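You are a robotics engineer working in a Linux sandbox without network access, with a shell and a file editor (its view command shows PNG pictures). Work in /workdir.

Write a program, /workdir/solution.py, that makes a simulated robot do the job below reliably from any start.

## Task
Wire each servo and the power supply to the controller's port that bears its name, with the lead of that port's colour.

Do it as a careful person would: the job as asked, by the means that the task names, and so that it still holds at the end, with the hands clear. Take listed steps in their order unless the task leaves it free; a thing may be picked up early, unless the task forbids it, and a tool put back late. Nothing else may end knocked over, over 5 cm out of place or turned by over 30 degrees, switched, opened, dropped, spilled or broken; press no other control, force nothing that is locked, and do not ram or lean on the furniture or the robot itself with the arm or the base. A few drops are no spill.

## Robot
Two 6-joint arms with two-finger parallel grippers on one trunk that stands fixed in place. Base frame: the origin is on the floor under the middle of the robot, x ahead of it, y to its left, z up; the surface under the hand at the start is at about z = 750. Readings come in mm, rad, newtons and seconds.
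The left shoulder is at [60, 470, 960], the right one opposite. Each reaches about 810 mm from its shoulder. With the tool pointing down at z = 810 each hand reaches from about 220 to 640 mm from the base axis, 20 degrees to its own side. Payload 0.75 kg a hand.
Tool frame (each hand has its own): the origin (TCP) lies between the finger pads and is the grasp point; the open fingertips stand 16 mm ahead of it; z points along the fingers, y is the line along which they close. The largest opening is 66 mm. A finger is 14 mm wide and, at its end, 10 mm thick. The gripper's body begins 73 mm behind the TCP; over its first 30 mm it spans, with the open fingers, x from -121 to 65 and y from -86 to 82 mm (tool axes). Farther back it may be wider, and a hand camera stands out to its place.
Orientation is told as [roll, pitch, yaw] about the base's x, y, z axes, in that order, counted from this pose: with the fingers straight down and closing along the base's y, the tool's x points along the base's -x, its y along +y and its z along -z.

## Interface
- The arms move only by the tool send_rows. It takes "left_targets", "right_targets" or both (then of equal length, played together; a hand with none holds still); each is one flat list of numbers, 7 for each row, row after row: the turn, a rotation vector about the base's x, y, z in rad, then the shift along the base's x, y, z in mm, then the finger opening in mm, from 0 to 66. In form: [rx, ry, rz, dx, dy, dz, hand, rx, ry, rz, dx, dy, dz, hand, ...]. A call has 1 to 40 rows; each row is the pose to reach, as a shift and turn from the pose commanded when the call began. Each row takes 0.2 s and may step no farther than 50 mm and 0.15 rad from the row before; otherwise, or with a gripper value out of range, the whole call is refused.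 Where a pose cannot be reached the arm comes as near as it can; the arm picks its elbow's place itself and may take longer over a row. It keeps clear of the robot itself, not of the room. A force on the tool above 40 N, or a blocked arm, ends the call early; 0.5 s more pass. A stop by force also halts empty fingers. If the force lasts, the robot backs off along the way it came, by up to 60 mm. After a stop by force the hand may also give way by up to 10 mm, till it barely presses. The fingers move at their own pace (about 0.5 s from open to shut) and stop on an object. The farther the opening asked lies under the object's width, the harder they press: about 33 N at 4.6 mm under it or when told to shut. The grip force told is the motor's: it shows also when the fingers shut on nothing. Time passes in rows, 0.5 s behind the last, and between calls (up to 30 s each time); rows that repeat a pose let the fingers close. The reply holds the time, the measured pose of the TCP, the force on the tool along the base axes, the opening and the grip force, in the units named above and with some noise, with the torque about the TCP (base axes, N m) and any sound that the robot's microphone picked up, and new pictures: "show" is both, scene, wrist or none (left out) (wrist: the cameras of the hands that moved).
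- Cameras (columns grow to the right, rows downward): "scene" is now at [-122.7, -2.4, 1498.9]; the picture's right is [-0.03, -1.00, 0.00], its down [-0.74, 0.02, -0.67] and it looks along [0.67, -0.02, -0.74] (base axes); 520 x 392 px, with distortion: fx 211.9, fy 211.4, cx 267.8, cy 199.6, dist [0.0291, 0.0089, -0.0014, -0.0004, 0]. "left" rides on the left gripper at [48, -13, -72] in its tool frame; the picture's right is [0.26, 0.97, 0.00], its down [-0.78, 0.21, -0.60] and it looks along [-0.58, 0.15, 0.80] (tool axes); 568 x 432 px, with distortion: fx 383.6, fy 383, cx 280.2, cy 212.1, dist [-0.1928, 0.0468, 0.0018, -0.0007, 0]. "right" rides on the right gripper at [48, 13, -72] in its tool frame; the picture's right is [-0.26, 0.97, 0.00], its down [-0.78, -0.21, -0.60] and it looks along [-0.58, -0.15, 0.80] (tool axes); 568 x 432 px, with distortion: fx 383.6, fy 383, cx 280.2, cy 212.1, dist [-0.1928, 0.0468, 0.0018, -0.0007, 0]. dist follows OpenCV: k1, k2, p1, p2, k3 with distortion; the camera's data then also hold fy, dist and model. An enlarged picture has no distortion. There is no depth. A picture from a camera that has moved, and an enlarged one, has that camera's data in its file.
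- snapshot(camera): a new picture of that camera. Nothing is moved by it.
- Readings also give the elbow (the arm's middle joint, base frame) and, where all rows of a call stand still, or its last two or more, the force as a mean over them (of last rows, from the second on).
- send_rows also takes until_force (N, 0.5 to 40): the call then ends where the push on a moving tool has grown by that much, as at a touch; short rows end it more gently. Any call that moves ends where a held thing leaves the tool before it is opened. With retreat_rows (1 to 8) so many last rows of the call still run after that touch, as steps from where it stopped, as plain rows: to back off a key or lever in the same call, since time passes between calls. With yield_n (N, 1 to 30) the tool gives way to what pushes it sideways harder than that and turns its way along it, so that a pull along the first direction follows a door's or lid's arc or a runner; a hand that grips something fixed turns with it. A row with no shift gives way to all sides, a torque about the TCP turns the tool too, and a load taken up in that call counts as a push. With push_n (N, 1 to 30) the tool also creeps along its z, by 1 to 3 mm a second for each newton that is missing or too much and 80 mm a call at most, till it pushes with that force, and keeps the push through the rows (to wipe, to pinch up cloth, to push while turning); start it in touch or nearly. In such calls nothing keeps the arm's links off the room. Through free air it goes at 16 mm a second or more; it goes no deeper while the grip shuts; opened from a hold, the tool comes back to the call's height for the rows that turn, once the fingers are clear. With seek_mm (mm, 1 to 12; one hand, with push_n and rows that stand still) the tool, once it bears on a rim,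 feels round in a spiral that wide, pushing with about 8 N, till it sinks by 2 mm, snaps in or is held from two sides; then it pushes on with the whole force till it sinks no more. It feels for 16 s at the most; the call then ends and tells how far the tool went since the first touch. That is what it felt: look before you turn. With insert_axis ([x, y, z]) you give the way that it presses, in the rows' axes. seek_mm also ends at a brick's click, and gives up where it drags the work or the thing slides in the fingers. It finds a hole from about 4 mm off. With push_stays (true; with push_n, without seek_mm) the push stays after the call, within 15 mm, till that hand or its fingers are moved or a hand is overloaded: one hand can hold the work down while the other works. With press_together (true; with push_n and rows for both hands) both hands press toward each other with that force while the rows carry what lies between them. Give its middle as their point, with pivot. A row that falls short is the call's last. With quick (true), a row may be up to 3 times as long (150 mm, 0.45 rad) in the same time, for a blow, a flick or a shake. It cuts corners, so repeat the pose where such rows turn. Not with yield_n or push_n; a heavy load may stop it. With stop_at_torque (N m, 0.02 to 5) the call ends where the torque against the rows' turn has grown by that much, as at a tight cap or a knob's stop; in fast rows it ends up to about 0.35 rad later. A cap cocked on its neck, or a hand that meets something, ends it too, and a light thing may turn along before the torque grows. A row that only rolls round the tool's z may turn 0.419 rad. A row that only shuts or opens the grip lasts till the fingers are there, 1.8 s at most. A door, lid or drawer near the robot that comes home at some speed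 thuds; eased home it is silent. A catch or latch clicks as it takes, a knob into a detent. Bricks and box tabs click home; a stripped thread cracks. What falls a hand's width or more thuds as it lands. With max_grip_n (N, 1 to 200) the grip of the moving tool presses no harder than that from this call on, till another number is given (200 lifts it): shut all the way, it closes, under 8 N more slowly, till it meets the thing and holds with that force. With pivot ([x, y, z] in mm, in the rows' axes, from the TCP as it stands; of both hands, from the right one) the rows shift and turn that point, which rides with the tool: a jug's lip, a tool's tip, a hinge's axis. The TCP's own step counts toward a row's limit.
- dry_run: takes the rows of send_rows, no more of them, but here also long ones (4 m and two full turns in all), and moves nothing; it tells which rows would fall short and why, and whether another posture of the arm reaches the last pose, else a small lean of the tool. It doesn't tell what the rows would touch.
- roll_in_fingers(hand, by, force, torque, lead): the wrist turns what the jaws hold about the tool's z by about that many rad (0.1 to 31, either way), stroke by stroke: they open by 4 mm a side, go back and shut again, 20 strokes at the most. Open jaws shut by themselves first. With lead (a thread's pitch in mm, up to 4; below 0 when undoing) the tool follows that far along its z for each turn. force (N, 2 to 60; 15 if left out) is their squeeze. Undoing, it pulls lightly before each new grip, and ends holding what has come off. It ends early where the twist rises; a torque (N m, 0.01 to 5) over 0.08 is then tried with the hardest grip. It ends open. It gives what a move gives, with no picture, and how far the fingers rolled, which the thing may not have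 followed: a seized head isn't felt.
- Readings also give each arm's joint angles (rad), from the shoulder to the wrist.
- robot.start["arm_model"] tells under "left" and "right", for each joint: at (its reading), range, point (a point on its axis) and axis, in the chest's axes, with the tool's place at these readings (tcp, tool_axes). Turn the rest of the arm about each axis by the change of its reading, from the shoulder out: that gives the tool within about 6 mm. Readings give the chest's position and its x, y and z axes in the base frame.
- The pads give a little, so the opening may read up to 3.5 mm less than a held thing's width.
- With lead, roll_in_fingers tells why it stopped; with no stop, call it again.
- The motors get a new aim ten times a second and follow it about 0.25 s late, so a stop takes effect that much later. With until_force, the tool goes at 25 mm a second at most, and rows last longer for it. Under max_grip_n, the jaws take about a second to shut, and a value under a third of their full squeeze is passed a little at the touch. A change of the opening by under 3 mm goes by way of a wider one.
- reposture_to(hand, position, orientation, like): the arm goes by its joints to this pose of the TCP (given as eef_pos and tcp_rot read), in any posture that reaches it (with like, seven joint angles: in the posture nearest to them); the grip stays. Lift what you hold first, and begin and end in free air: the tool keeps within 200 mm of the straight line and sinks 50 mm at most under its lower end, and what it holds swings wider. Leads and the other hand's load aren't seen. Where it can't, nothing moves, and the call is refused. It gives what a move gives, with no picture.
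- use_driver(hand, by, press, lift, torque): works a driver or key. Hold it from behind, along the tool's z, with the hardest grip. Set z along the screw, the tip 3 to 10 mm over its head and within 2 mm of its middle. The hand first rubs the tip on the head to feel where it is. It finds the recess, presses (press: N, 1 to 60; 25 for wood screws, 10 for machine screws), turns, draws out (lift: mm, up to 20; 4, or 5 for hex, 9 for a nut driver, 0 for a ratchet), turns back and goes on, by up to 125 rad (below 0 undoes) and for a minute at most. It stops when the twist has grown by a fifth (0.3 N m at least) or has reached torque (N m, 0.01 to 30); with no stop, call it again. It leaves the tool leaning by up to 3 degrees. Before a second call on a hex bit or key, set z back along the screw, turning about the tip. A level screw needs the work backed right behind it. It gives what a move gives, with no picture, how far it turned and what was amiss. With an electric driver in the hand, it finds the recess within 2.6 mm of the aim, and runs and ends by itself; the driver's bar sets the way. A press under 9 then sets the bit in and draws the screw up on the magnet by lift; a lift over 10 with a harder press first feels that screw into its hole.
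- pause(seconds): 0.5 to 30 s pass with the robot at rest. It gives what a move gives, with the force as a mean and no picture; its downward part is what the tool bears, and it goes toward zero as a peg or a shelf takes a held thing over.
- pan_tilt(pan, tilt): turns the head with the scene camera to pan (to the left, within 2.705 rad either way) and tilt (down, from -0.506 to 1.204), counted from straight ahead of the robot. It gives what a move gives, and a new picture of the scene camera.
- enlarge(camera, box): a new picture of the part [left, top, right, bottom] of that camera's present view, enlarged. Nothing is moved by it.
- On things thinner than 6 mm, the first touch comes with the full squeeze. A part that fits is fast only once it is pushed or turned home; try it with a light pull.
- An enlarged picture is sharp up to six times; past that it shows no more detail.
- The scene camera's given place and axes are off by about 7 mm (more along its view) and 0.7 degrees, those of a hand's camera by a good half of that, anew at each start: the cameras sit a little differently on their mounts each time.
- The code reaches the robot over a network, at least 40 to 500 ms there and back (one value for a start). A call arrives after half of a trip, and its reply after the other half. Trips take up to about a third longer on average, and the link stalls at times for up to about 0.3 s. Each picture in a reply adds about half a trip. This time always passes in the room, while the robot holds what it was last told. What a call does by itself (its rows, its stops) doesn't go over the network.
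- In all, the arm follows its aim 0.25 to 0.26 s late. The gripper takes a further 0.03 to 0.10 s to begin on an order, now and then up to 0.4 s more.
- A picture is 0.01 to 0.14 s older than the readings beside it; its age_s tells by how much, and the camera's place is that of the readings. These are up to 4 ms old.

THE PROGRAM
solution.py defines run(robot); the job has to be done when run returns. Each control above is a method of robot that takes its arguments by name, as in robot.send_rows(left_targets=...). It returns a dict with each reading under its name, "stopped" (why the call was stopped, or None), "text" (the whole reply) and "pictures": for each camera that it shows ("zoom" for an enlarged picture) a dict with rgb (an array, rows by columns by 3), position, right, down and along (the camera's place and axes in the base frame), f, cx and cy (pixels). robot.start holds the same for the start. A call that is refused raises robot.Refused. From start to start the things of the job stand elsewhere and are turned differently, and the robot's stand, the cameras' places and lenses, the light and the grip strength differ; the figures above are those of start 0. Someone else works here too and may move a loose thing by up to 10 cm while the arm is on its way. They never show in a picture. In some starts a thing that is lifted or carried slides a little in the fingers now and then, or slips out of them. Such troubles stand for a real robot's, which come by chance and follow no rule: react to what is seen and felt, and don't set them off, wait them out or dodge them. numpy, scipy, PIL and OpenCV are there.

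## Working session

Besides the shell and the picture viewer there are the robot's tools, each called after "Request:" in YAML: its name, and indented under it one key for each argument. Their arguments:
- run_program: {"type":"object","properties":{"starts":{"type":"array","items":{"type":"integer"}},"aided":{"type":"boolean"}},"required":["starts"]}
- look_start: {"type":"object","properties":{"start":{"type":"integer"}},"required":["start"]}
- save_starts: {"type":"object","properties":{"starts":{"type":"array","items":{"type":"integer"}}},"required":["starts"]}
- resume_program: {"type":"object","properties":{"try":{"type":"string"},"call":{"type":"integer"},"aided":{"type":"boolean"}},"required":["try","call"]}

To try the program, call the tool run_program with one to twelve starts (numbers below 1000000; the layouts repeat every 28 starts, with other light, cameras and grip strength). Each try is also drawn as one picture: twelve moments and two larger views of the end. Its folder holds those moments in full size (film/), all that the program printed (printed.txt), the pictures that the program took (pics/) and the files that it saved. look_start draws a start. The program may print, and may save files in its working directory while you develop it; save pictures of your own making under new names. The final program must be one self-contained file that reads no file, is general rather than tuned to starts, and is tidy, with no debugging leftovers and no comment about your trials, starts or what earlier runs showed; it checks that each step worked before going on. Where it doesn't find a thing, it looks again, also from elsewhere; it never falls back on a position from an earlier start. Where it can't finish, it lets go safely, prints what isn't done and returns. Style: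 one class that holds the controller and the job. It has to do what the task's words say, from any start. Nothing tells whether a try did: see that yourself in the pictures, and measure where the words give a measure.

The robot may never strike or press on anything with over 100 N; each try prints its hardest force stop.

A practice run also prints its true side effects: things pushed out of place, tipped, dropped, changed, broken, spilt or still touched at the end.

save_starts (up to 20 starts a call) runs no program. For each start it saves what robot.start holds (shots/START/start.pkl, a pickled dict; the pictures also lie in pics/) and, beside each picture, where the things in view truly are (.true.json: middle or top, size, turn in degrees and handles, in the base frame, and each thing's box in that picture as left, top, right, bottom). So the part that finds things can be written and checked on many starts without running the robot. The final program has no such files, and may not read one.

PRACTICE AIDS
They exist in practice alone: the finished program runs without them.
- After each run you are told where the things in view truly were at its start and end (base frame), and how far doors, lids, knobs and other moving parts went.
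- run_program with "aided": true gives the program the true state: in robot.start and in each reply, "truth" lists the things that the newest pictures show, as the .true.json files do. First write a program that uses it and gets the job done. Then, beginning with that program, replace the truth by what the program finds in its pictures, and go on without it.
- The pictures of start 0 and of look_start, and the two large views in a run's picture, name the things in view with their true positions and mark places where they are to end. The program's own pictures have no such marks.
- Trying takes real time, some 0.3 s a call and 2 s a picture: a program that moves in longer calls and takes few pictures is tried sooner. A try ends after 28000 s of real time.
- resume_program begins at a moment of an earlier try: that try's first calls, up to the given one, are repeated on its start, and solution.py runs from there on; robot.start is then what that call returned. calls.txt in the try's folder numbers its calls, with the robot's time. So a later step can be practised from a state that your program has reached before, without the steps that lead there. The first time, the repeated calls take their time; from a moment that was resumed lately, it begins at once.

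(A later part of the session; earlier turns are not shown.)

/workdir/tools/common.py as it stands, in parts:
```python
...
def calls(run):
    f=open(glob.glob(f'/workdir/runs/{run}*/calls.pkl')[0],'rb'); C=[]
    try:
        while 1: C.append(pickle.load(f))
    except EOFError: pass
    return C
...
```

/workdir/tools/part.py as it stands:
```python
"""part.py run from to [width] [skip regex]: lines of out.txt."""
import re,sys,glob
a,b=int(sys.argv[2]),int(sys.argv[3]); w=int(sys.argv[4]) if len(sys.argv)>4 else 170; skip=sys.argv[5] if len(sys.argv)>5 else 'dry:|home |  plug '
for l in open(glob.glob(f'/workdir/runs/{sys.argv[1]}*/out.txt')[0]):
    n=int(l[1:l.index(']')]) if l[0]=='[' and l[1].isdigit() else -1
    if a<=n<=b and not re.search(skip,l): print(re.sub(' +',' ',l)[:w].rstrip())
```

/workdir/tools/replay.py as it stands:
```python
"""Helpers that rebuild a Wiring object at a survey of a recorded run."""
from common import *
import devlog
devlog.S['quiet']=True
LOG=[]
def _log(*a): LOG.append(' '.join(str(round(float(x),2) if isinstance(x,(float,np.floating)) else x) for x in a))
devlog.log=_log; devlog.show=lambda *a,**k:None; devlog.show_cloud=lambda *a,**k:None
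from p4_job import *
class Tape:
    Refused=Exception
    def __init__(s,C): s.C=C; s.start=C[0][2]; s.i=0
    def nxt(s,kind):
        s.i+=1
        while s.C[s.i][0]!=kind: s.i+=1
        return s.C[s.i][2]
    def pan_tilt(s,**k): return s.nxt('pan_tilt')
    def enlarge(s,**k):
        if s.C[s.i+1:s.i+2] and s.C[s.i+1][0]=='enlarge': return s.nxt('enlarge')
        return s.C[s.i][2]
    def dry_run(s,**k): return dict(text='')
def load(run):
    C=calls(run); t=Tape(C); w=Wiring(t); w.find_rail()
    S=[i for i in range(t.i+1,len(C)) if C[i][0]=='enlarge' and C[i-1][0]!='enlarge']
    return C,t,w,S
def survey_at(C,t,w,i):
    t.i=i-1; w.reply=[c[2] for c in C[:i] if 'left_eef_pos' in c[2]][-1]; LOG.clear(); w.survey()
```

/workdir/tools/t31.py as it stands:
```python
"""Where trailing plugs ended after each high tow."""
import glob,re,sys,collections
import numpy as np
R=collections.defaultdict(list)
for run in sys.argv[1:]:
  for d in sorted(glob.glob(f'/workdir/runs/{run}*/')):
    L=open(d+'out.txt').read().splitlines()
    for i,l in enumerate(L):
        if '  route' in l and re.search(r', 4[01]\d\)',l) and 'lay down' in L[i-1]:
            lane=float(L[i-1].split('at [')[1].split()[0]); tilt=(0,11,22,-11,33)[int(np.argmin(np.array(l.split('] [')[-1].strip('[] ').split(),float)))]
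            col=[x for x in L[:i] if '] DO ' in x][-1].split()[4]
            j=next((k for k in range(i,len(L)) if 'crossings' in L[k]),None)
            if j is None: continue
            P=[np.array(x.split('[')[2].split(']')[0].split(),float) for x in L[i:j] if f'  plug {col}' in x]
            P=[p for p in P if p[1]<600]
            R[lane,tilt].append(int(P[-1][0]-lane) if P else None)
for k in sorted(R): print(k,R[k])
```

Request:
run_program:
  starts: [7386,7387,7389,7391,7372,7376,7385,7364,7366,7367,7375,7379]

```text
start 7386: the program ran to its end; ended at 1081 s after 609 calls; force stops 0; side effects: none; picture: runs/032_start7386/film.png
truly, at the start (base frame, mm): green lead middle [365.0, 41.0, 753.0]; green plug middle [346.0, 274.0, 756.0], turned 5.0 degrees; green plug middle [391.0, -192.0, 756.0], turned -173.0 degrees; red lead middle [379.0, 104.0, 753.0]; red plug middle [383.0, 339.0, 756.0], turned -2.0 degrees; red plug middle [347.0, -127.0, 757.0], turned 160.0 degrees; yellow lead middle [303.0, 204.0, 753.0]; yellow plug middle [307.0, 439.0, 756.0], turned -1.0 degrees; yellow plug middle [299.0, -30.0, 756.0], turned 179.0 degrees; blue lead middle [268.0, 101.0, 753.0]; blue plug middle [269.0, 335.0, 756.0], turned 0.0 degrees; blue plug middle [267.0, -134.0, 756.0], turned 180.0 degrees; small canvas panel middle [633.0, -188.0, 755.0], turned -92.0 degrees; small canvas panel middle [635.0, -185.0, 752.0], turned -88.0 degrees; fat round brush middle [620.0, 35.0, 754.0], turned -1.0 degrees; flat brush middle [620.0, 165.0, 754.0], turned -2.0 degrees
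truly, at the end (base frame, mm): green lead middle [299.0, 3.0, 771.0]; green plug middle [408.0, 123.0, 796.0], turned -90.0 degrees; green plug middle [408.0, -115.0, 796.0], turned -90.0 degrees; red lead middle [302.0, 205.0, 772.0]; red plug middle [409.0, 335.0, 796.0], turned -90.0 degrees; red plug middle [409.0, 81.0, 796.0], turned -90.0 degrees; yellow lead middle [303.0, -93.0, 772.0]; yellow plug middle [408.0, 39.0, 796.0], turned -90.0 degrees; yellow plug middle [408.0, -220.0, 796.0], turned -90.0 degrees; blue lead middle [297.0, 111.0, 771.0]; blue plug middle [408.0, 225.0, 796.0], turned -90.0 degrees; blue plug middle [408.0, -2.0, 796.0], turned -93.0 degrees
truly, parts that move: black turntable turns from 0 (shut) to 360 (open) degrees: -0 at the start, -0 to -0 on the way, -0 at the end
All leads are plugged in.
steps 12 failed 0 short: [0.5, 0.1, -0.2, -0.2, -0.2, -0.3, -0.0, 0.0]

start 7387: the program ran to its end; ended at 1105 s after 614 calls; force stops 0; side effects: none; picture: runs/032_start7387/film.png
truly, at the start (base frame, mm): green lead middle [449.0, 55.0, 753.0]; green plug middle [402.0, 285.0, 757.0], turned 16.0 degrees; green plug middle [480.0, -177.0, 756.0], turned -173.0 degrees; red lead middle [475.0, 190.0, 753.0]; red plug middle [467.0, 425.0, 756.0], turned 2.0 degrees; red plug middle [483.0, -45.0, 756.0], turned -178.0 degrees; yellow lead middle [358.0, 154.0, 753.0]; yellow plug middle [375.0, 388.0, 756.0], turned -4.0 degrees; yellow plug middle [340.0, -80.0, 756.0], turned 176.0 degrees; blue lead middle [411.0, 132.0, 753.0]; blue plug middle [429.0, 366.0, 756.0], turned -7.0 degrees; blue plug middle [397.0, -102.0, 756.0], turned 177.0 degrees
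truly, at the end (base frame, mm): green lead middle [400.0, 52.0, 771.0]; green plug middle [508.0, 173.0, 797.0], turned -90.0 degrees; green plug middle [508.0, -65.0, 796.0], turned -90.0 degrees; red lead middle [402.0, 255.0, 772.0]; red plug middle [509.0, 385.0, 796.0], turned -90.0 degrees; red plug middle [509.0, 131.0, 796.0], turned -90.0 degrees; yellow lead middle [403.0, -43.0, 772.0]; yellow plug middle [508.0, 89.0, 796.0], turned -90.0 degrees; yellow plug middle [508.0, -170.0, 796.0], turned -90.0 degrees; blue lead middle [398.0, 159.0, 771.0]; blue plug middle [508.0, 275.0, 796.0], turned -90.0 degrees; blue plug middle [508.0, 47.0, 796.0], turned -90.0 degrees
truly, parts that move: top drawer cabinet drawer slides from 0 (shut) to 455 (open) mm: 0 at the start, 0 to 0 on the way, 0 at the end; black turntable turns from 0 (shut) to 360 (open) degrees: -0 at the start, -0 to -0 on the way, -0 at the end
All leads are plugged in.
steps 12 failed 0 short: [-0.0, -0.2, -0.2, -0.4, -0.3, -0.3, -0.2, -0.1]

start 7389: the program ran to its end; ended at 1046 s after 598 calls; force stops 0; side effects: none; picture: runs/032_start7389/film.png
truly, at the start (base frame, mm): green lead middle [328.0, 3.0, 753.0]; green plug middle [378.0, 231.0, 757.0], turned -22.0 degrees; green plug middle [306.0, -230.0, 756.0], turned 175.0 degrees; red lead middle [354.0, 105.0, 753.0]; red plug middle [337.0, 339.0, 756.0], turned 1.0 degrees; red plug middle [372.0, -129.0, 756.0], turned -176.0 degrees; yellow lead middle [303.0, 196.0, 753.0]; yellow plug middle [332.0, 429.0, 756.0], turned -7.0 degrees; yellow plug middle [273.0, -36.0, 756.0], turned 173.0 degrees; blue lead middle [248.0, 20.0, 753.0]; blue plug middle [249.0, 255.0, 756.0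], turned 0.0 degrees; blue plug middle [247.0, -214.0, 756.0], turned 180.0 degrees; small canvas panel middle [633.0, -188.0, 755.0], turned -92.0 degrees; small canvas panel middle [635.0, -185.0, 752.0], turned -88.0 degrees; fat round brush middle [620.0, 35.0, 754.0], turned -1.0 degrees; flat brush middle [620.0, 165.0, 754.0], turned -2.0 degrees
truly, at the end (base frame, mm): green lead middle [299.0, 2.0, 771.0]; green plug middle [408.0, 123.0, 796.0], turned -90.0 degrees; green plug middle [408.0, -115.0, 796.0], turned -90.0 degrees; red lead middle [302.0, 206.0, 772.0]; red plug middle [409.0, 335.0, 796.0], turned -90.0 degrees; red plug middle [409.0, 81.0, 796.0], turned -90.0 degrees; yellow lead middle [303.0, -93.0, 771.0]; yellow plug middle [408.0, 39.0, 796.0], turned -90.0 degrees; yellow plug middle [408.0, -220.0, 796.0], turned -90.0 degrees; blue lead middle [299.0, 111.0, 770.0]; blue plug middle [408.0, 225.0, 796.0], turned -90.0 degrees; blue plug middle [408.0, -3.0, 796.0], turned -90.0 degrees
truly, parts that move: black turntable turns from 0 (shut) to 360 (open) degrees: -0 at the start, -0 to -0 on the way, -0 at the end
All leads are plugged in.
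steps 12 failed 0 short: [-0.1, -0.2, -0.3, -0.3, -0.4, -0.4, -0.2, -0.1]

start 7391: the program ran to its end; ended at 1282 s after 617 calls; force stops 0; side effects: none; picture: runs/032_start7391/film.png
truly, at the start (base frame, mm): green lead middle [400.0, -80.0, 753.0]; green plug middle [380.0, 154.0, 756.0], turned 5.0 degrees; green plug middle [421.0, -314.0, 756.0], turned -175.0 degrees; red lead middle [410.0, 37.0, 753.0]; red plug middle [388.0, 271.0, 756.0], turned 5.0 degrees; red plug middle [432.0, -197.0, 756.0], turned -175.0 degrees; yellow lead middle [337.0, 108.0, 753.0]; yellow plug middle [333.0, 343.0, 756.0], turned 1.0 degrees; yellow plug middle [340.0, -126.0, 756.0], turned -179.0 degrees; blue lead middle [313.0, -68.0, 753.0]; blue plug middle [295.0, 166.0, 756.0], turned 4.0 degrees; blue plug middle [331.0, -302.0, 756.0], turned -176.0 degrees; fat round brush middle [670.0, -15.0, 754.0], turned -1.0 degrees; small canvas panel middle [683.0, -238.0, 755.0], turned -92.0 degrees; liner brush middle [665.0, 50.0, 753.0], turned 3.0 degrees; small canvas panel middle [685.0, -235.0, 752.0], turned -88.0 degrees
truly, at the end (base frame, mm): green lead middle [350.0, -46.0, 771.0]; green plug middle [458.0, 73.0, 797.0], turned -90.0 degrees; green plug middle [458.0, -165.0, 796.0], turned -90.0 degrees; red lead middle [352.0, 157.0, 771.0]; red plug middle [459.0, 285.0, 797.0], turned -90.0 degrees; red plug middle [459.0, 31.0, 796.0], turned -90.0 degrees; yellow lead middle [353.0, -141.0, 771.0]; yellow plug middle [458.0, -11.0, 796.0], turned -90.0 degrees; yellow plug middle [458.0, -270.0, 796.0], turned -90.0 degrees; blue lead middle [350.0, 63.0, 770.0]; blue plug middle [458.0, 175.0, 796.0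], turned -90.0 degrees; blue plug middle [458.0, -53.0, 796.0], turned -90.0 degrees
truly, parts that move: top drawer cabinet drawer slides from 0 (shut) to 455 (open) mm: 0 at the start, 0 to 0 on the way, 0 at the end; black turntable turns from 0 (shut) to 360 (open) degrees: -0 at the start, -0 to -0 on the way, -0 at the end
All leads are plugged in.
steps 13 failed 0 short: [0.1, 0.1, -0.1, -0.3, -0.0, -0.1, -0.2, 0.0]

start 7372: the program ran to its end; ended at 1553 s after 771 calls; force stops 0; side effects: none; picture: runs/032_start7372/film.png
truly, at the start (base frame, mm): green lead middle [449.0, -91.0, 753.0]; green plug middle [450.0, 144.0, 756.0], turned 1.0 degrees; green plug middle [455.0, -324.0, 756.0], turned -171.0 degrees; red lead middle [470.0, -5.0, 753.0]; red plug middle [477.0, 230.0, 756.0], turned -2.0 degrees; red plug middle [466.0, -240.0, 756.0], turned 180.0 degrees; yellow lead middle [371.0, 67.0, 754.0]; yellow plug middle [371.0, 301.0, 756.0], turned 0.0 degrees; yellow plug middle [385.0, -167.0, 756.0], turned -177.0 degrees; blue lead middle [388.0, -7.0, 757.0]; blue plug middle [502.0, 189.0, 762.0], turned -51.0 degrees; blue plug middle [355.0, -233.0, 756.0], turned -173.0 degrees
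truly, at the end (base frame, mm): green lead middle [400.0, -98.0, 770.0]; green plug middle [508.0, 23.0, 796.0], turned -90.0 degrees; green plug middle [508.0, -215.0, 796.0], turned -90.0 degrees; red lead middle [403.0, 107.0, 772.0]; red plug middle [509.0, 235.0, 796.0], turned -90.0 degrees; red plug middle [509.0, -19.0, 796.0], turned -90.0 degrees; yellow lead middle [402.0, -189.0, 773.0]; yellow plug middle [508.0, -61.0, 796.0], turned -89.0 degrees; yellow plug middle [508.0, -320.0, 796.0], turned -90.0 degrees; blue lead middle [398.0, 11.0, 771.0]; blue plug middle [508.0, 125.0, 796.0], turned -90.0 degrees; blue plug middle [508.0, -103.0, 796.0], turned -90.0 degrees
truly, parts that move: top drawer cabinet drawer slides from 0 (shut) to 455 (open) mm: 0 at the start, 0 to 0 on the way, 0 at the end; black turntable turns from 0 (shut) to 360 (open) degrees: -0 at the start, -0 to -0 on the way, -0 at the end
the hand did not get where it was sent; looking again
All leads are plugged in.
steps 16 failed 1 short: [-0.2, -0.5, -0.4, -0.1, -0.2, -0.6, -0.6, 0.2]

start 7376: the program ran to its end; ended at 1391 s after 675 calls; force stops 0; side effects: none; picture: runs/032_start7376/film.png
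truly, at the start (base frame, mm): green lead middle [443.0, -170.0, 753.0]; green plug middle [447.0, 65.0, 756.0], turned 1.0 degrees; green plug middle [438.0, -404.0, 756.0], turned 179.0 degrees; red lead middle [482.0, 9.0, 753.0]; red plug middle [477.0, 244.0, 756.0], turned 1.0 degrees; red plug middle [487.0, -225.0, 756.0], turned -179.0 degrees; yellow lead middle [438.0, -61.0, 754.0]; yellow plug middle [422.0, 171.0, 756.0], turned -7.0 degrees; yellow plug middle [473.0, -291.0, 756.0], turned -180.0 degrees; blue lead middle [356.0, -125.0, 753.0]; blue plug middle [356.0, 109.0, 756.0], turned 0.0 degrees; blue plug middle [357.0, -360.0, 756.0], turned -180.0 degrees
truly, at the end (base frame, mm): green lead middle [400.0, -148.0, 769.0]; green plug middle [508.0, -27.0, 796.0], turned -90.0 degrees; green plug middle [508.0, -265.0, 796.0], turned -90.0 degrees; red lead middle [402.0, 56.0, 771.0]; red plug middle [509.0, 185.0, 796.0], turned -90.0 degrees; red plug middle [509.0, -69.0, 796.0], turned -90.0 degrees; yellow lead middle [403.0, -240.0, 772.0]; yellow plug middle [508.0, -111.0, 796.0], turned -90.0 degrees; yellow plug middle [508.0, -370.0, 796.0], turned -90.0 degrees; blue lead middle [400.0, -37.0, 769.0]; blue plug middle [508.0, 75.0, 796.0], turned -90.0 degrees; blue plug middle [508.0, -153.0, 796.0], turned -90.0 degrees
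truly, parts that move: top drawer cabinet drawer slides from 0 (shut) to 455 (open) mm: 0 at the start, 0 to 0 on the way, 0 at the end; black turntable turns from 0 (shut) to 360 (open) degrees: -0 at the start, -0 to -0 on the way, -0 at the end
All leads are plugged in.
steps 14 failed 0 short: [-0.1, -0.4, -0.3, -0.1, -0.3, -0.6, -0.4, 0.4]

start 7385: the program ran to its end; ended at 1234 s after 701 calls; force stops 0; side effects: none; picture: runs/032_start7385/film.png
truly, at the start (base frame, mm): green lead middle [423.0, -116.0, 753.0]; green plug middle [448.0, 117.0, 756.0], turned -6.0 degrees; green plug middle [398.0, -350.0, 756.0], turned 174.0 degrees; red lead middle [492.0, -35.0, 754.0]; red plug middle [495.0, 199.0, 756.0], turned 3.0 degrees; red plug middle [482.0, -269.0, 756.0], turned 179.0 degrees; yellow lead middle [479.0, 51.0, 754.0]; yellow plug middle [473.0, 283.0, 756.0], turned 1.0 degrees; yellow plug middle [543.0, -165.0, 765.0], turned -144.0 degrees; blue lead middle [383.0, -9.0, 753.0]; blue plug middle [380.0, 224.0, 756.0], turned 3.0 degrees; blue plug middle [338.0, -236.0, 756.0], turned 156.0 degrees
truly, at the end (base frame, mm): green lead middle [401.0, -93.0, 770.0]; green plug middle [508.0, 23.0, 796.0], turned -90.0 degrees; green plug middle [508.0, -215.0, 796.0], turned -91.0 degrees; red lead middle [403.0, 107.0, 770.0]; red plug middle [509.0, 235.0, 796.0], turned -90.0 degrees; red plug middle [509.0, -19.0, 796.0], turned -91.0 degrees; yellow lead middle [403.0, -193.0, 771.0]; yellow plug middle [508.0, -61.0, 796.0], turned -90.0 degrees; yellow plug middle [508.0, -320.0, 796.0], turned -90.0 degrees; blue lead middle [399.0, 10.0, 771.0]; blue plug middle [508.0, 125.0, 796.0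], turned -90.0 degrees; blue plug middle [508.0, -103.0, 796.0], turned -90.0 degrees
truly, parts that move: top drawer cabinet drawer slides from 0 (shut) to 455 (open) mm: 0 at the start, 0 to 0 on the way, 0 at the end; black turntable turns from 0 (shut) to 360 (open) degrees: -0 at the start, -0 to -0 on the way, -0 at the end
All leads are plugged in.
steps 15 failed 0 short: [-0.2, -0.4, -0.1, -0.4, -0.4, -0.4, -0.6, -0.1]

start 7364: the program ran to its end; ended at 1079 s after 562 calls; force stops 0; side effects: none; picture: runs/032_start7364/film.png
truly, at the start (base frame, mm): green lead middle [318.0, -58.0, 753.0]; green plug middle [324.0, 177.0, 756.0], turned -1.0 degrees; green plug middle [314.0, -292.0, 756.0], turned 179.0 degrees; red lead middle [379.0, -30.0, 753.0]; red plug middle [370.0, 204.0, 756.0], turned 2.0 degrees; red plug middle [387.0, -265.0, 756.0], turned -178.0 degrees; yellow lead middle [265.0, 65.0, 754.0]; yellow plug middle [289.0, 278.0, 756.0], turned -41.0 degrees; yellow plug middle [288.0, -161.0, 756.0], turned 168.0 degrees; blue lead middle [287.0, 61.0, 753.0]; blue plug middle [334.0, 290.0, 756.0], turned -14.0 degrees; blue plug middle [244.0, -169.0, 756.0], turned 170.0 degrees; flat brush middle [620.0, 115.0, 754.0], turned -2.0 degrees; fat round brush middle [620.0, -15.0, 754.0], turned -1.0 degrees; liner brush middle [615.0, 50.0, 753.0], turned 3.0 degrees; small canvas panel middle [633.0, -238.0, 755.0], turned -92.0 degrees
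truly, at the end (base frame, mm): green lead middle [300.0, -48.0, 770.0]; green plug middle [408.0, 73.0, 796.0], turned -90.0 degrees; green plug middle [408.0, -165.0, 796.0], turned -90.0 degrees; red lead middle [303.0, 157.0, 771.0]; red plug middle [409.0, 285.0, 796.0], turned -90.0 degrees; red plug middle [409.0, 31.0, 796.0], turned -90.0 degrees; yellow lead middle [303.0, -141.0, 773.0]; yellow plug middle [408.0, -11.0, 796.0], turned -90.0 degrees; yellow plug middle [408.0, -270.0, 796.0], turned -90.0 degrees; blue lead middle [299.0, 60.0, 771.0]; blue plug middle [408.0, 175.0, 797.0], turned -90.0 degrees; blue plug middle [408.0, -53.0, 796.0], turned -90.0 degrees
truly, parts that move: black turntable turns from 0 (shut) to 360 (open) degrees: -0 at the start, -0 to -0 on the way, -0 at the end
All leads are plugged in.
steps 12 failed 0 short: [-0.3, -0.3, -0.3, -0.1, 0.2, -0.1, -0.2, -0.5]

start 7366: the program ran to its end; ended at 1177 s after 636 calls; force stops 0; side effects: none; picture: runs/032_start7366/film.png
truly, at the start (base frame, mm): green lead middle [323.0, 41.0, 753.0]; green plug middle [337.0, 275.0, 756.0], turned -4.0 degrees; green plug middle [301.0, -192.0, 756.0], turned 178.0 degrees; red lead middle [378.0, 174.0, 753.0]; red plug middle [376.0, 408.0, 756.0], turned 1.0 degrees; red plug middle [381.0, -61.0, 756.0], turned -179.0 degrees; yellow lead middle [299.0, 107.0, 753.0]; yellow plug middle [312.0, 341.0, 756.0], turned -4.0 degrees; yellow plug middle [318.0, -125.0, 757.0], turned -170.0 degrees; blue lead middle [249.0, 30.0, 753.0]; blue plug middle [258.0, 264.0, 756.0], turned -2.0 degrees; blue plug middle [241.0, -205.0, 756.0], turned 178.0 degrees; flat brush middle [620.0,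 165.0, 754.0], turned -2.0 degrees; liner brush middle [615.0, 100.0, 753.0], turned 3.0 degrees
truly, at the end (base frame, mm): green lead middle [300.0, 0.0, 770.0]; green plug middle [408.0, 123.0, 796.0], turned -90.0 degrees; green plug middle [408.0, -115.0, 796.0], turned -90.0 degrees; red lead middle [302.0, 205.0, 772.0]; red plug middle [409.0, 335.0, 796.0], turned -90.0 degrees; red plug middle [409.0, 81.0, 796.0], turned -90.0 degrees; yellow lead middle [302.0, -91.0, 773.0]; yellow plug middle [408.0, 39.0, 797.0], turned -90.0 degrees; yellow plug middle [408.0, -220.0, 796.0], turned -90.0 degrees; blue lead middle [298.0, 109.0, 771.0]; blue plug middle [408.0, 225.0, 796.0], turned -90.0 degrees; blue plug middle [408.0, -3.0, 796.0], turned -90.0 degrees
truly, parts that move: black turntable turns from 0 (shut) to 360 (open) degrees: -0 at the start, -0 to -0 on the way, -0 at the end
All leads are plugged in.
steps 13 failed 0 short: [-0.1, -0.4, -0.3, -0.0, -0.0, -0.2, -0.2, 0.2]

start 7367: the program ran to its end; ended at 1389 s after 676 calls; force stops 1, the hardest at 40 N; side effects: none; picture: runs/032_start7367/film.png
truly, at the start (base frame, mm): green lead middle [456.0, -17.0, 753.0]; green plug middle [447.0, 217.0, 756.0], turned 2.0 degrees; green plug middle [464.0, -251.0, 756.0], turned -178.0 degrees; red lead middle [475.0, 72.0, 753.0]; red plug middle [466.0, 307.0, 756.0], turned 2.0 degrees; red plug middle [481.0, -162.0, 756.0], turned -180.0 degrees; yellow lead middle [498.0, -71.0, 753.0]; yellow plug middle [494.0, 163.0, 756.0], turned 0.0 degrees; yellow plug middle [497.0, -306.0, 756.0], turned 178.0 degrees; blue lead middle [408.0, -134.0, 753.0]; blue plug middle [360.0, 95.0, 756.0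], turned 12.0 degrees; blue plug middle [456.0, -364.0, 756.0], turned -168.0 degrees
truly, at the end (base frame, mm): green lead middle [400.0, -94.0, 770.0]; green plug middle [508.0, 23.0, 796.0], turned -90.0 degrees; green plug middle [508.0, -215.0, 796.0], turned -91.0 degrees; red lead middle [402.0, 106.0, 772.0]; red plug middle [509.0, 235.0, 796.0], turned -90.0 degrees; red plug middle [508.0, -19.0, 796.0], turned -90.0 degrees; yellow lead middle [403.0, -192.0, 772.0]; yellow plug middle [508.0, -61.0, 796.0], turned -90.0 degrees; yellow plug middle [508.0, -320.0, 797.0], turned -90.0 degrees; blue lead middle [399.0, 12.0, 770.0]; blue plug middle [508.0, 125.0, 796.0], turned -90.0 degrees; blue plug middle [508.0, -103.0, 796.0], turned -90.0 degrees
truly, parts that move: top drawer cabinet drawer slides from 0 (shut) to 455 (open) mm: 0 at the start, 0 to 0 on the way, 0 at the end; black turntable turns from 0 (shut) to 360 (open) degrees: -0 at the start, -0 to -0 on the way, -0 at the end
All leads are plugged in.
steps 14 failed 0 short: [-0.1, -0.4, 0.3, -0.2, -0.0, -0.7, -0.6, -0.3]

start 7375: the program ran to its end; ended at 1222 s after 623 calls; force stops 0; side effects: none; picture: runs/032_start7375/film.png
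truly, at the start (base frame, mm): green lead middle [395.0, 95.0, 753.0]; green plug middle [388.0, 329.0, 756.0], turned 2.0 degrees; green plug middle [402.0, -140.0, 756.0], turned -178.0 degrees; red lead middle [412.0, 193.0, 753.0]; red plug middle [413.0, 427.0, 756.0], turned -1.0 degrees; red plug middle [422.0, -42.0, 756.0], turned -176.0 degrees; yellow lead middle [323.0, 170.0, 753.0]; yellow plug middle [312.0, 404.0, 756.0], turned 0.0 degrees; yellow plug middle [333.0, -65.0, 756.0], turned -179.0 degrees; blue lead middle [343.0, 56.0, 753.0]; blue plug middle [345.0, 290.0, 756.0], turned -6.0 degrees; blue plug middle [353.0, -179.0, 756.0], turned -179.0 degrees; small canvas panel middle [683.0, -138.0, 755.0], turned -92.0 degrees; small canvas panel middle [685.0, -135.0, 752.0], turned -88.0 degrees; fat round brush middle [670.0, 85.0, 754.0], turned -1.0 degrees
truly, at the end (base frame, mm): green lead middle [349.0, 53.0, 772.0]; green plug middle [458.0, 173.0, 796.0], turned -90.0 degrees; green plug middle [458.0, -65.0, 796.0], turned -90.0 degrees; red lead middle [352.0, 256.0, 772.0]; red plug middle [459.0, 385.0, 796.0], turned -90.0 degrees; red plug middle [459.0, 131.0, 796.0], turned -90.0 degrees; yellow lead middle [353.0, -43.0, 772.0]; yellow plug middle [458.0, 89.0, 796.0], turned -90.0 degrees; yellow plug middle [458.0, -170.0, 796.0], turned -90.0 degrees; blue lead middle [348.0, 158.0, 771.0]; blue plug middle [458.0, 275.0, 796.0], turned -90.0 degrees; blue plug middle [458.0, 47.0, 796.0], turned -90.0 degrees
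truly, parts that move: top drawer cabinet drawer slides from 0 (shut) to 455 (open) mm: 0 at the start, 0 to 0 on the way, 0 at the end; black turntable turns from 0 (shut) to 360 (open) degrees: -0 at the start, -0 to -0 on the way, -0 at the end
All leads are plugged in.
steps 12 failed 0 short: [-0.2, -0.4, -0.4, -0.4, -0.3, -0.4, -0.1, -0.1]

start 7379: the program ran to its end; ended at 1376 s after 684 calls; force stops 0; side effects: none; picture: runs/032_start7379/film.png
truly, at the start (base frame, mm): green lead middle [438.0, -57.0, 754.0]; green plug middle [423.0, 175.0, 756.0], turned 6.0 degrees; green plug middle [473.0, -285.0, 756.0], turned -164.0 degrees; red lead middle [445.0, 61.0, 754.0]; red plug middle [443.0, 295.0, 756.0], turned 5.0 degrees; red plug middle [420.0, -171.0, 757.0], turned 168.0 degrees; yellow lead middle [391.0, 124.0, 753.0]; yellow plug middle [391.0, 359.0, 756.0], turned 0.0 degrees; yellow plug middle [391.0, -110.0, 756.0], turned 180.0 degrees; blue lead middle [363.0, -61.0, 753.0]; blue plug middle [377.0, 173.0, 756.0], turned -4.0 degrees; blue plug middle [349.0, -295.0, 756.0], turned 176.0 degrees
truly, at the end (base frame, mm): green lead middle [401.0, -44.0, 770.0]; green plug middle [508.0, 73.0, 797.0], turned -90.0 degrees; green plug middle [508.0, -165.0, 796.0], turned -90.0 degrees; red lead middle [402.0, 156.0, 772.0]; red plug middle [509.0, 285.0, 796.0], turned -90.0 degrees; red plug middle [509.0, 31.0, 796.0], turned -90.0 degrees; yellow lead middle [402.0, -140.0, 772.0]; yellow plug middle [508.0, -11.0, 796.0], turned -90.0 degrees; yellow plug middle [507.0, -269.0, 796.0], turned -93.0 degrees; blue lead middle [399.0, 61.0, 770.0]; blue plug middle [508.0, 175.0, 797.0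], turned -90.0 degrees; blue plug middle [508.0, -53.0, 796.0], turned -90.0 degrees
truly, parts that move: top drawer cabinet drawer slides from 0 (shut) to 455 (open) mm: 0 at the start, 0 to 0 on the way, 0 at the end; black turntable turns from 0 (shut) to 360 (open) degrees: -0 at the start, -0 to -0 on the way, -0 at the end
All leads are plugged in.
steps 14 failed 0 short: [-0.0, -0.0, -0.2, -0.5, 0.4, -0.4, -0.4, -0.1]
```

```bash
cd /workdir; rm -rf dev_v6; cp -r dev dev_v6; cd tools; python3 sum.py 032 | grep -E "==|!!|NOSNAP|<|w=|nolearn|HIDDEN|drag|rese|fingers" | cut -c1-260; python3 t31.py 032
```

```text
== 032_start7364 All leads are plugged in. steps 12 failed 0 short: [-0.3, -0.3, -0.3, -0.1, 0.2, -0.1, -0.2, -0.5]
== 032_start7366 All leads are plugged in. steps 13 failed 0 short: [-0.1, -0.4, -0.3, -0.0, -0.0, -0.2, -0.2, 0.2]
[55] move L y-111,282>-21 (11,0,0,1) 3.3 lay[-95. 830. 8.5] [ 0. 0. 90.] HIDDEN yellow
[94] move L b-166,205>166 (11,8,0,1) 3.8 lay[-135. 860. 8.5] [ 0. 0. 90.] HIDDEN yellow HIDDEN blue
[132] move L r-47,350>276 (11,-8,0,-3) 4.8 => drag L (0,0,0,'pinch') 5.3[-55.8 -57.4   0. ] w=2.7 HIDDEN yellow HIDDEN blue
[186] move L r-104,293>276 (22,0,0,1) 4.2 lay[-55. 905. 8.5] [-0.4 0. 90. ] HIDDEN red HIDDEN yellow HIDDEN blue
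[224] conn R g-122,-253>-175 (18,0,0,1) 0.1 snap HIDDEN red HIDDEN yellow HIDDEN blue
[272] conn L g-112,175>63 (18,0,0,1) 0.0 snap HIDDEN red HIDDEN yellow HIDDEN blue
[318] move L y-82,364>-280 (33,0,0,1) 4.5 lay[-115. -100. 8.5] [ 0. 0. -105.] HIDDEN red HIDDEN blue
[352] conn R y-115,-98>-280 (13,0,15,0) 0.9 snap HIDDEN red HIDDEN blue
[400] conn L y-128,107>-21 (18,0,0,1) 0.0 snap HIDDEN red HIDDEN blue
[449] conn L b-135,394>-63 (23,0,0,1) 0.3 snap HIDDEN red
[496] conn L b-151,325>166 (13,0,15,0) 1.0 => conn L (18,8,0,1) 1.0 snap HIDDEN red
== 032_start7367 All leads are plugged in. steps 14 failed 0 short: [-0.1, -0.4, 0.3, -0.2, -0.0, -0.7, -0.6, -0.3]
[186] drag R y-26,-151>-280 (30,0,50,'pinch') 7.8[-120.3   89.6    0. ] w=2.4
[579] conn L r-45,435>21 (33,0,0,-3) 1.6 snap [618]<stopped in row 5 (left hand): the force on the tool passed its limit a>
== 032_start7372 All leads are plugged in. steps 16 failed 1 short: [-0.2, -0.5, -0.4, -0.1, -0.2, -0.6, -0.6, 0.2]
 [35]fingers0.41
[101] move L b-26,242>165 (33,-16,0,1) 4.7 => move L (33,0,-15,0) 4.1 [123]!! the hand did not get where it was sent
[137] move L b-31,247>165 (22,-16,0,1) 5.9 => drag L (15,0,0,'pinch') 6.1[-90.5  62.5   0. ] w=2.2
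[680] conn R r-125,-98>21 (28,0,0,1) 1.7 => conn R (33,0,0,1) 1.6 [700]nolearn snap
== 032_start7375 All leads are plugged in. steps 12 failed 0 short: [-0.2, -0.4, -0.4, -0.4, -0.3, -0.4, -0.1, -0.1]
[56] move L b-128,181>165 (11,0,0,1) 3.2 lay[-135. 860. 8.5] [ 0. 0. 90.] HIDDEN blue
[97] move L g-85,220>63 (11,0,-15,0) 3.6 lay[-95. 830. 8.5] [ 0. 0. 90.] HIDDEN green HIDDEN blue
[140] move L r-77,387>275 (22,0,0,1) 3.3 lay[-55. 905. 8.5] [ 0. 0. 90.] HIDDEN red HIDDEN green HIDDEN blue
[185] conn R y-140,-175>-280 (18,0,0,1) 0.5 snap HIDDEN red HIDDEN green HIDDEN blue
[240] conn L y-168,104>-21 (18,0,0,1) 0.2 snap HIDDEN red HIDDEN green HIDDEN blue
[288] move L g-65,359>-175 (33,0,0,1) 4.1 lay[ -85. -205. 8.5] [ 0. 0. -75.] HIDDEN red HIDDEN blue
[327] conn R g-84,-203>-175 (18,0,0,1) 0.3 snap HIDDEN red HIDDEN blue
[379] conn L g-90,211>63 (18,0,0,1) 0.0 snap HIDDEN red HIDDEN blue
[432] conn L b-126,388>-63 (18,0,0,1) 0.1 snap HIDDEN red
[479] conn L b-143,325>165 (18,0,0,1) 0.7 snap HIDDEN red
== 032_start7376 All leads are plugged in. steps 14 failed 0 short: [-0.1, -0.4, -0.3, -0.1, -0.3, -0.6, -0.4, 0.4]
== 032_start7379 All leads are plugged in. steps 14 failed 0 short: [-0.0, -0.0, -0.2, -0.5, 0.4, -0.4, -0.4, -0.1]
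== 032_start7385 All leads are plugged in. steps 15 failed 0 short: [-0.2, -0.4, -0.1, -0.4, -0.4, -0.4, -0.6, -0.1]
[138] move L r-28,239>275 (-12,-16,0,1) 9.3 => move L (11,-16,0,1) 5.2 w=15.8 lay[-55. 905. 8.5] [ 6.1 0. 90. ]
[189] drag R y-24,-49>-280 (15,0,50,'pinch') 7.1[-133.2   68.9    0. ] w=2.8
== 032_start7386 All leads are plugged in. steps 12 failed 0 short: [0.5, 0.1, -0.2, -0.2, -0.2, -0.3, -0.0, 0.0]
[54] move L b-155,276>165 (11,0,0,1) 3.2 lay[-135. 860. 8.5] [ 0. 0. 90.] HIDDEN blue
[94] move L r-40,280>275 (11,-8,0,1) 4.2 lay[-55. 905. 8.5] [-0.2 0. 90. ] HIDDEN red HIDDEN blue
[135] move L g-78,216>63 (0,0,0,1) 3.5 lay[-95. 830. 8.5] [ 0. 0. 90.] HIDDEN red HIDDEN green HIDDEN blue
[175] conn R y-124,-91>-280 (13,0,15,0) 0.8 snap HIDDEN red HIDDEN green HIDDEN blue
[225] conn L y-137,108>-21 (18,0,0,1) 0.0 snap HIDDEN red HIDDEN green HIDDEN blue
[280] move L g-94,363>-175 (33,0,0,1) 4.4 lay[ -95. -175. 8.5] [ 0. 0. -90.] HIDDEN red HIDDEN blue
[316] conn R g-95,-176>-175 (18,0,0,1) 0.1 snap HIDDEN red HIDDEN blue
[369] conn L g-105,214>63 (18,0,0,1) 0.0 snap HIDDEN red HIDDEN blue
[420] conn L b-142,393>-63 (23,0,0,1) 0.2 => conn L (28,0,0,1) 0.2 snap HIDDEN red
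[469] conn L b-154,325>165 (18,0,0,1) 0.2 snap HIDDEN red
== 032_start7387 All leads are plugged in. steps 12 failed 0 short: [-0.0, -0.2, -0.2, -0.4, -0.3, -0.3, -0.2, -0.1]
[57] move L g-121,176>63 (22,0,0,1) 3.2 lay[-95. 815. 8.5] [ 0. 0. 90.] HIDDEN green
[99] move L b-96,258>165 (22,0,0,1) 3.2 lay[-135. 860. 8.5] [ 0. 0. 90.] HIDDEN green HIDDEN blue
[144] move L r-56,316>275 (22,-16,0,1) 5.8 w=16.2 lay[-55. 830. 8.5] [ 4.7 0. 90. ] HIDDEN green HIDDEN blue
[190] conn R y-184,-191>-280 (18,0,0,1) 0.4 snap HIDDEN green HIDDEN blue
[242] conn L y-164,103>-21 (18,0,0,1) 0.0 snap HIDDEN green HIDDEN blue
[290] move L g-93,348>-175 (33,0,0,1) 4.4 lay[ -95. -190. 8.5] [ 0. 0. -45.] HIDDEN blue
[325] conn R g-96,-189>-175 (23,0,0,1) 0.4 snap HIDDEN blue
[372] conn L g-113,215>63 (18,0,0,1) 0.0 snap HIDDEN blue
== 032_start7389 All leads are plugged in. steps 12 failed 0 short: [-0.1, -0.2, -0.3, -0.3, -0.4, -0.4, -0.2, -0.1]
[93] move L b-174,196>165 (11,8,0,1) 3.8 lay[-135. 860. 8.5] [ 0. 0. 90.] HIDDEN blue
[133] move L r-86,280>275 (22,-8,0,1) 3.7 lay[-55. 905. 8.5] [ 0.3 0. 90. ] HIDDEN blue
[179] conn R y-150,-94>-280 (13,0,15,0) 0.9 snap HIDDEN blue
[227] conn L y-131,113>-21 (18,0,0,1) 0.0 snap HIDDEN blue
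[279] move L g-115,363>-175 (33,0,0,1) 4.6 lay[-105. -160. 8.5] [ 0. 0. -105.] HIDDEN blue
[313] conn R g-104,-160>-175 (18,0,15,0) 0.8 snap HIDDEN blue
[366] conn L g-119,215>63 (18,0,0,1) 0.0 snap HIDDEN blue
== 032_start7391 All leads are plugged in. steps 13 failed 0 short: [0.1, 0.1, -0.1, -0.3, -0.0, -0.1, -0.2, 0.0]
[92] move L b-178,156>166 (0,0,0,1) 3.5 lay[-135. 875. 8.5] [ 0. 0. 90.] [115]!! hangs over
(-135.0, 0) [0, 9, -6, 7, 11]
(-135.0, 11) [0]
(-95.0, 0) [-16, 21, -6, 35, 1, -20]
(-95.0, 11) [2]
(-55.0, 0) [6, 9, 11, 2, 1, 3]
(-55.0, 11) [8, 8, 2]
```

```bash
cd /workdir/tools; python3 part.py 032_start7391 92 135 150 'option| plug |see|run_up' | head -30; python3 part.py 032_start7367 600 632 190 'option| plug | home' | head -40; cd ../runs; python3 - <<'E'
import cv2,glob,numpy as np
a=sorted(glob.glob('032_start7391/dbg/*edge*')+glob.glob('032_start7391/dbg/*survey*'),key=lambda f:int(f.split('/')[-1].split('_')[0]))[2:8]
ims=[cv2.resize(cv2.imread(f),None,fx=.55,fy=.55,interpolation=cv2.INTER_AREA) for f in a]
if len(ims)%2: ims.append(ims[0]*0)
cv2.imwrite('../view/m.png',np.vstack([np.hstack(ims[i:i+2]) for i in range(0,len(ims),2)]))
E
```

```text
[92] STEP move_plug left blue [-178.4 156.3 6.4] -> 165.6 (0, 0, 0, 1, False) 3.45 t 176.8
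[93] go left [-178.4 157.3 145. ] miss [-1.5 -2.3 0.3 2.1 -5.7 -8.4] F [-4.2, 4.9, -0.3]
[95] go left [-178.4 157.3 77.2] miss [ 0.2 0.3 -0.2 -0.1 0.4 0.1] F [1.4, -0.6, 2.2]
[99] go left [-179.4 160. 77. ] miss [-0.1 -0. 0.5 0.5 1.3 1.6] F [1.7, -1.8, 1.5]
[99] DO move_plug left blue [-179.3 159. 6.2] -> 165.6 (0, 0, 0, 1, False) 3.45
[103] go left [-178.7 160.5 19.2] miss [-0.2 -0.1 0.2 0.2 -0.9 0.5] F [0.6, -0.9, 2.8]
[104] closed 15.0 before [ 2. -0.1 12.2] [ 0.3 -2.2 0.2]
[106] go left [-178.9 161.5 48.1] miss [-0.6 -0.6 0. 0.9 -1.6 1.1] F [0.1, -0.3, -4.7]
[108] held [ 2.4 0. 10.8] [ 0.7 -1.2 0.1] 90 0.99 at [-179.5 160.4 36.6] w 15.0
[109] lay down at [-135. 875. 8.5] [ 0. 0. 90.] tool [-135.1 877.7 19.2] 4.73
[109] route [(-151, 148, 155), (-141, 43, 413), (-141, 83, 413)] [0. 0.1 0.1 0.4 0.7]
[112] go left [-135.1 877.7 34.7] miss [-0. 0.4 -0.2 -0.9 -1.7 0.7] F [-4.7, -7.0, 1.7]
[115] over the edge 236
[115] TROUBLE hangs over
[115] route [(-135, 864, 155), (-86, 347, 483), (-129, 347, 413)] [0. 0.1 0.1 0.2 0.3]
[118] go left [-123.1 877.7 34.7] miss [ 0. 0.5 -0.4 -0.7 -1.2 0.5] F [-5.0, -6.8, 1.9]
[121] over the edge 0
[122] go left [-123.1 877.7 34.2] miss [-0. -0. 0. -0.4 -1.3 0.3] F [-4.6, -5.7, 1.0]
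[124] go left [-123.1 877.7 19.2] miss [-0.4 0.2 0.1 -1.4 -0.6 0. ] F [0.6, 1.5, 2.1]
[134] crossings {}
[135] STEP move_plug left red [-86.2 261.7 6.3] -> 275.6 (22, 0, -15, 0, False) 3.63 t 272.8
[600] go left [-76.5 20.8 87.6] miss [-0.8 0.1 -0.6 -1.1 0.6 4.1] F [3.2, -5.8, 0.1]
[602] held [-2.6 0. 12.4] [-0.2 32.6 -0.4] 59 0.84 at [-66.8 20.5 74.5] w 14.9
[602] learn left 27 1.0 [-0. -0. -0. 0.1 -0.1 0.1] sd [0.5 0.5 0.5 1.5 1.5 1.5] True
[604] go left [-57.4 20.9 55.2] miss [ 0.4 -0.2 0.2 0.3 0.6 0.3] F [-6.1, 10.1, 1.2]
[605] run_up left [-45.4 20.9 55.2] gain 1 miss [-0.2 -0. 0.1 -0.6 0.2 -0.4] F [-7.3, 10.1, 1.1]
[607] held [-2.5 0. 12.2] [ 0. 32.7 -0.1] 63 0.9 at [-36. 20.8 46.7] w 14.9
[607] learn left 39 1.0 [-0.1 0. -0. -1. -0.3 -0. ] sd [0.5 0.5 0.5 1.5 1.5 1.5] True
[609] run_up left [-38.3 21. 55.1] gain 1 miss [ 0.1 -0. -0. -0.6 -0.3 -0.4] F [-7.7, 10.8, 2.5]
[611] held [-2.5 -0. 12.1] [ 0. 32.6 0.1] 62 0.89 at [-28.9 21.2 46.6] w 14.9
[611] learn left 29 1.0 [-0.1 0. 0. -0.9 0. 0.2] sd [0.5 0.5 0.5 1.5 1.5 1.5] True
[613] run_up left [-34.2 21.4 55.6] gain 1 miss [-0.1 -0.1 0. -0.5 -0.4 -0.2] F [-6.9, 10.7, 1.1]
[614] NOTE: the left tool went since the first touch: [5.4, -0.6, 0.0] | heard: snap | stopped in row 2 (left hand): it sank and bears again, or is held from two sides; [-7.9, 11.3, -0.8]
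[614] pushed [-15.1 20.6 46.8] [-8. 11.2 -0.8]
[617] held [-2.4 -0. 12. ] [ 0.2 31.4 0.6] 62 0.9 at [-15.2 20.5 46.7] w 14.9
[617] pulled; short 0.61 [7.8, -11.1, 0.7]
[618] NOTE: stopped in row 5 (left hand): the force on the tool passed its limit at 40 N (the readings are from after the stop); [-4.4, 8.7, -6.8]
[618] pushed again [-16. 20.8 50.6] [-4.5 8.7 -6.8]
[631] crossings {('red', 'blue'): 1, ('red', 'green'): 1, ('blue', 'green'): 1, ('blue', 'yellow'): 1, ('green', 'yellow'): 1}
[632] STEP connect left red [-84.8 410.3 6. ] -> 275.2 (18, 0, 0, 1, False) 0.0 t 1295.5
```

View /workdir/view/m.png

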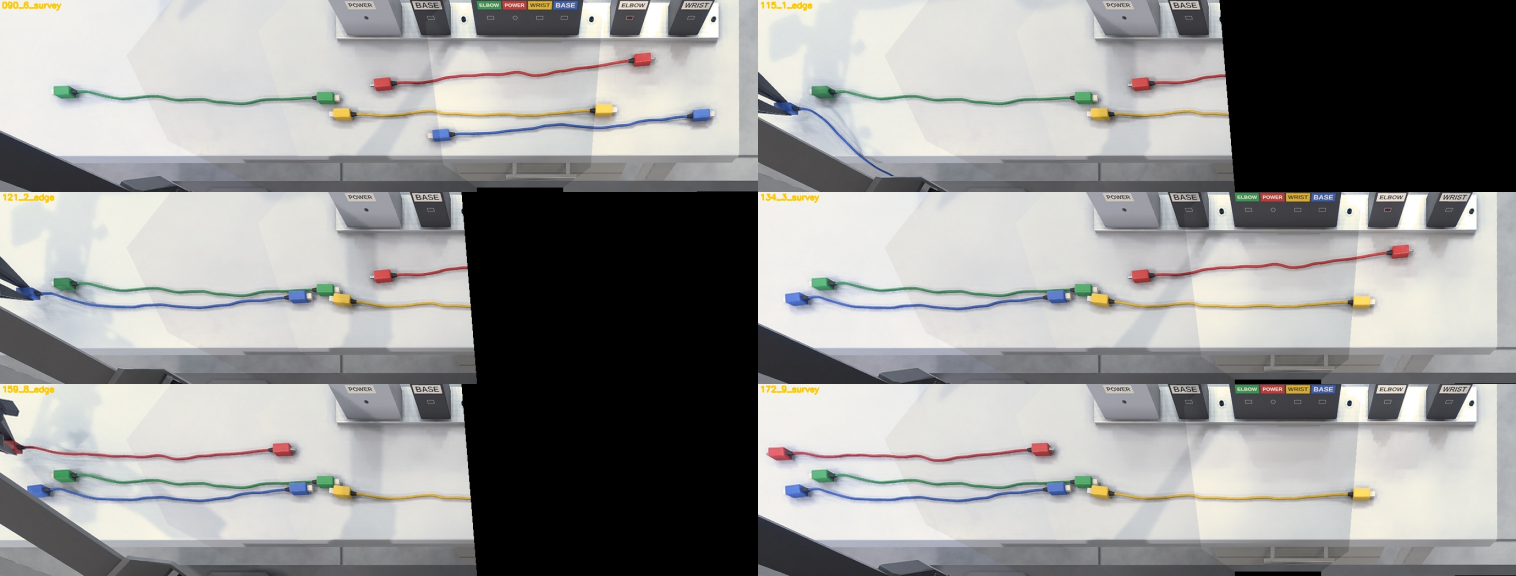

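```bash
cd /workdir/tools; grep -nE "^ *(10[7-9]|11[0-3])\b" ../runs/032_start7391/calls.txt | cut -c1-120; python3 - <<'E'
from replay import *
C=calls('032_start7391')
R=[np.reshape(C[i][1]['left_targets'],(-1,7)) for i in (110,111)]
print([C[i][0] for i in range(107,114)],[len(r) for r in R],[C[i][2].get('clock') for i in range(107,114)],C[110][2]['left_eef_pos'])
print((R[0][:,3:6]+C[107][2]['left_eef_pos']).round()[::3].tolist())
open('/workdir/solution.py','w').write(f'''
import numpy as np, cv2
from scipy.spatial.transform import Rotation as Ro
R={[r.tolist() for r in R]}
def run(robot):
    n=0
    for rows in R:
        rows=np.array(rows); base=np.zeros(6)
        for k in range(0,len(rows),4):
            part=rows[k:k+4].copy(); part[:,:3]=(Ro.from_rotvec(part[:,:3])*Ro.from_rotvec(base[:3]).inv()).as_rotvec(); part[:,3:6]-=base[3:]; base=rows[k:k+4][-1,:6]
            r=robot.send_rows(left_targets=part.ravel().tolist(),show="scene")
            cv2.imwrite("s%02d.png"%n,r["pictures"]["scene"]["rgb"][...,::-1]); n+=1
''')
E
```

```text
107:107 215.0 s pause
108:108 215.3 s snapshot
109:109 216.6 s dry_run
110:110 225.6 s send_rows
111:111 231.4 s send_rows
112:112 233.2 s send_rows
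113:113 233.5 s enlarge
['pause', 'snapshot', 'dry_run', 'send_rows', 'send_rows', 'send_rows', 'enlarge'] [40, 24] [215.0, None, None, 225.6, 231.4, 233.2, None] [333.9, 515.2, 1168.2]
[[302.0, 175.0, 818.0], [319.0, 166.0, 883.0], [327.0, 146.0, 948.0], [330.0, 120.0, 1013.0], [333.0, 94.0, 1078.0], [335.0, 68.0, 1143.0], [336.0, 100.0, 1164.0], [336.0, 160.0, 1164.0], [335.0, 220.0, 1164.0], [335.0, 280.0, 1164.0], [334.0, 340.0, 1164.0], [333.0, 399.0, 1163.0], [331.0, 458.0, 1163.0], [331.0, 522.0, 1163.0]]
```

Request:
resume_program:
  try: "032_start7391"
  call: 109

```text
start 7391: the program ran to its end; ended at 242 s after 16 calls; force stops 0; side effects: rig blue lead a is still touched; picture: runs/033_start7391/film.png
truly, at the start (base frame, mm): green lead middle [400.0, -80.0, 753.0]; green plug middle [380.0, 154.0, 756.0], turned 5.0 degrees; green plug middle [421.0, -314.0, 756.0], turned -175.0 degrees; red lead middle [410.0, 37.0, 753.0]; red plug middle [388.0, 271.0, 756.0], turned 5.0 degrees; red plug middle [432.0, -197.0, 756.0], turned -175.0 degrees; yellow lead middle [337.0, 108.0, 753.0]; yellow plug middle [333.0, 343.0, 756.0], turned 1.0 degrees; yellow plug middle [340.0, -126.0, 756.0], turned -179.0 degrees; blue lead middle [313.0, -68.0, 753.0]; blue plug middle [295.0, 166.0, 756.0], turned 4.0 degrees; blue plug middle [331.0, -302.0, 756.0], turned -176.0 degrees; fat round brush middle [670.0, -15.0, 754.0], turned -1.0 degrees; small canvas panel middle [683.0, -238.0, 755.0], turned -92.0 degrees; liner brush middle [665.0, 50.0, 753.0], turned 3.0 degrees; small canvas panel middle [685.0, -235.0, 752.0], turned -88.0 degrees
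truly, at the end (base frame, mm): green lead middle [364.0, 608.0, 753.0]; green plug middle [373.0, 842.0, 757.0], turned -1.0 degrees; green plug middle [364.0, 373.0, 756.0], turned 179.0 degrees; red lead middle [410.0, 37.0, 753.0]; red plug middle [388.0, 271.0, 756.0], turned 5.0 degrees; red plug middle [432.0, -197.0, 756.0], turned -175.0 degrees; yellow lead middle [337.0, 109.0, 753.0]; yellow plug middle [333.0, 343.0, 756.0], turned 1.0 degrees; yellow plug middle [340.0, -126.0, 756.0], turned -179.0 degrees; blue lead middle [320.0, 649.0, 756.0]; blue plug middle [333.0, 882.0, 773.0], turned 0.0 degrees; blue plug middle [305.0, 415.0, 756.0], turned 176.0 degrees
truly, parts that move: top drawer cabinet drawer slides from 0 (shut) to 455 (open) mm: 0 at the start, 0 to 0 on the way, 0 at the end; black turntable turns from 0 (shut) to 360 (open) degrees: -0 at the start, -0 to -0 on the way, -0 at the end
```

```bash
cd /workdir/runs/033_start7391; python3 - <<'E'
import cv2,glob,numpy as np
ims=[cv2.resize(cv2.imread(f)[40:260,0:380],None,fx=1,fy=1) for f in sorted(glob.glob('s??.png'))]
cv2.imwrite('../../view/m.png',np.vstack([np.hstack(ims[i:i+4]) for i in range(0,16,4)]))
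E
```

```text
(no output)
```

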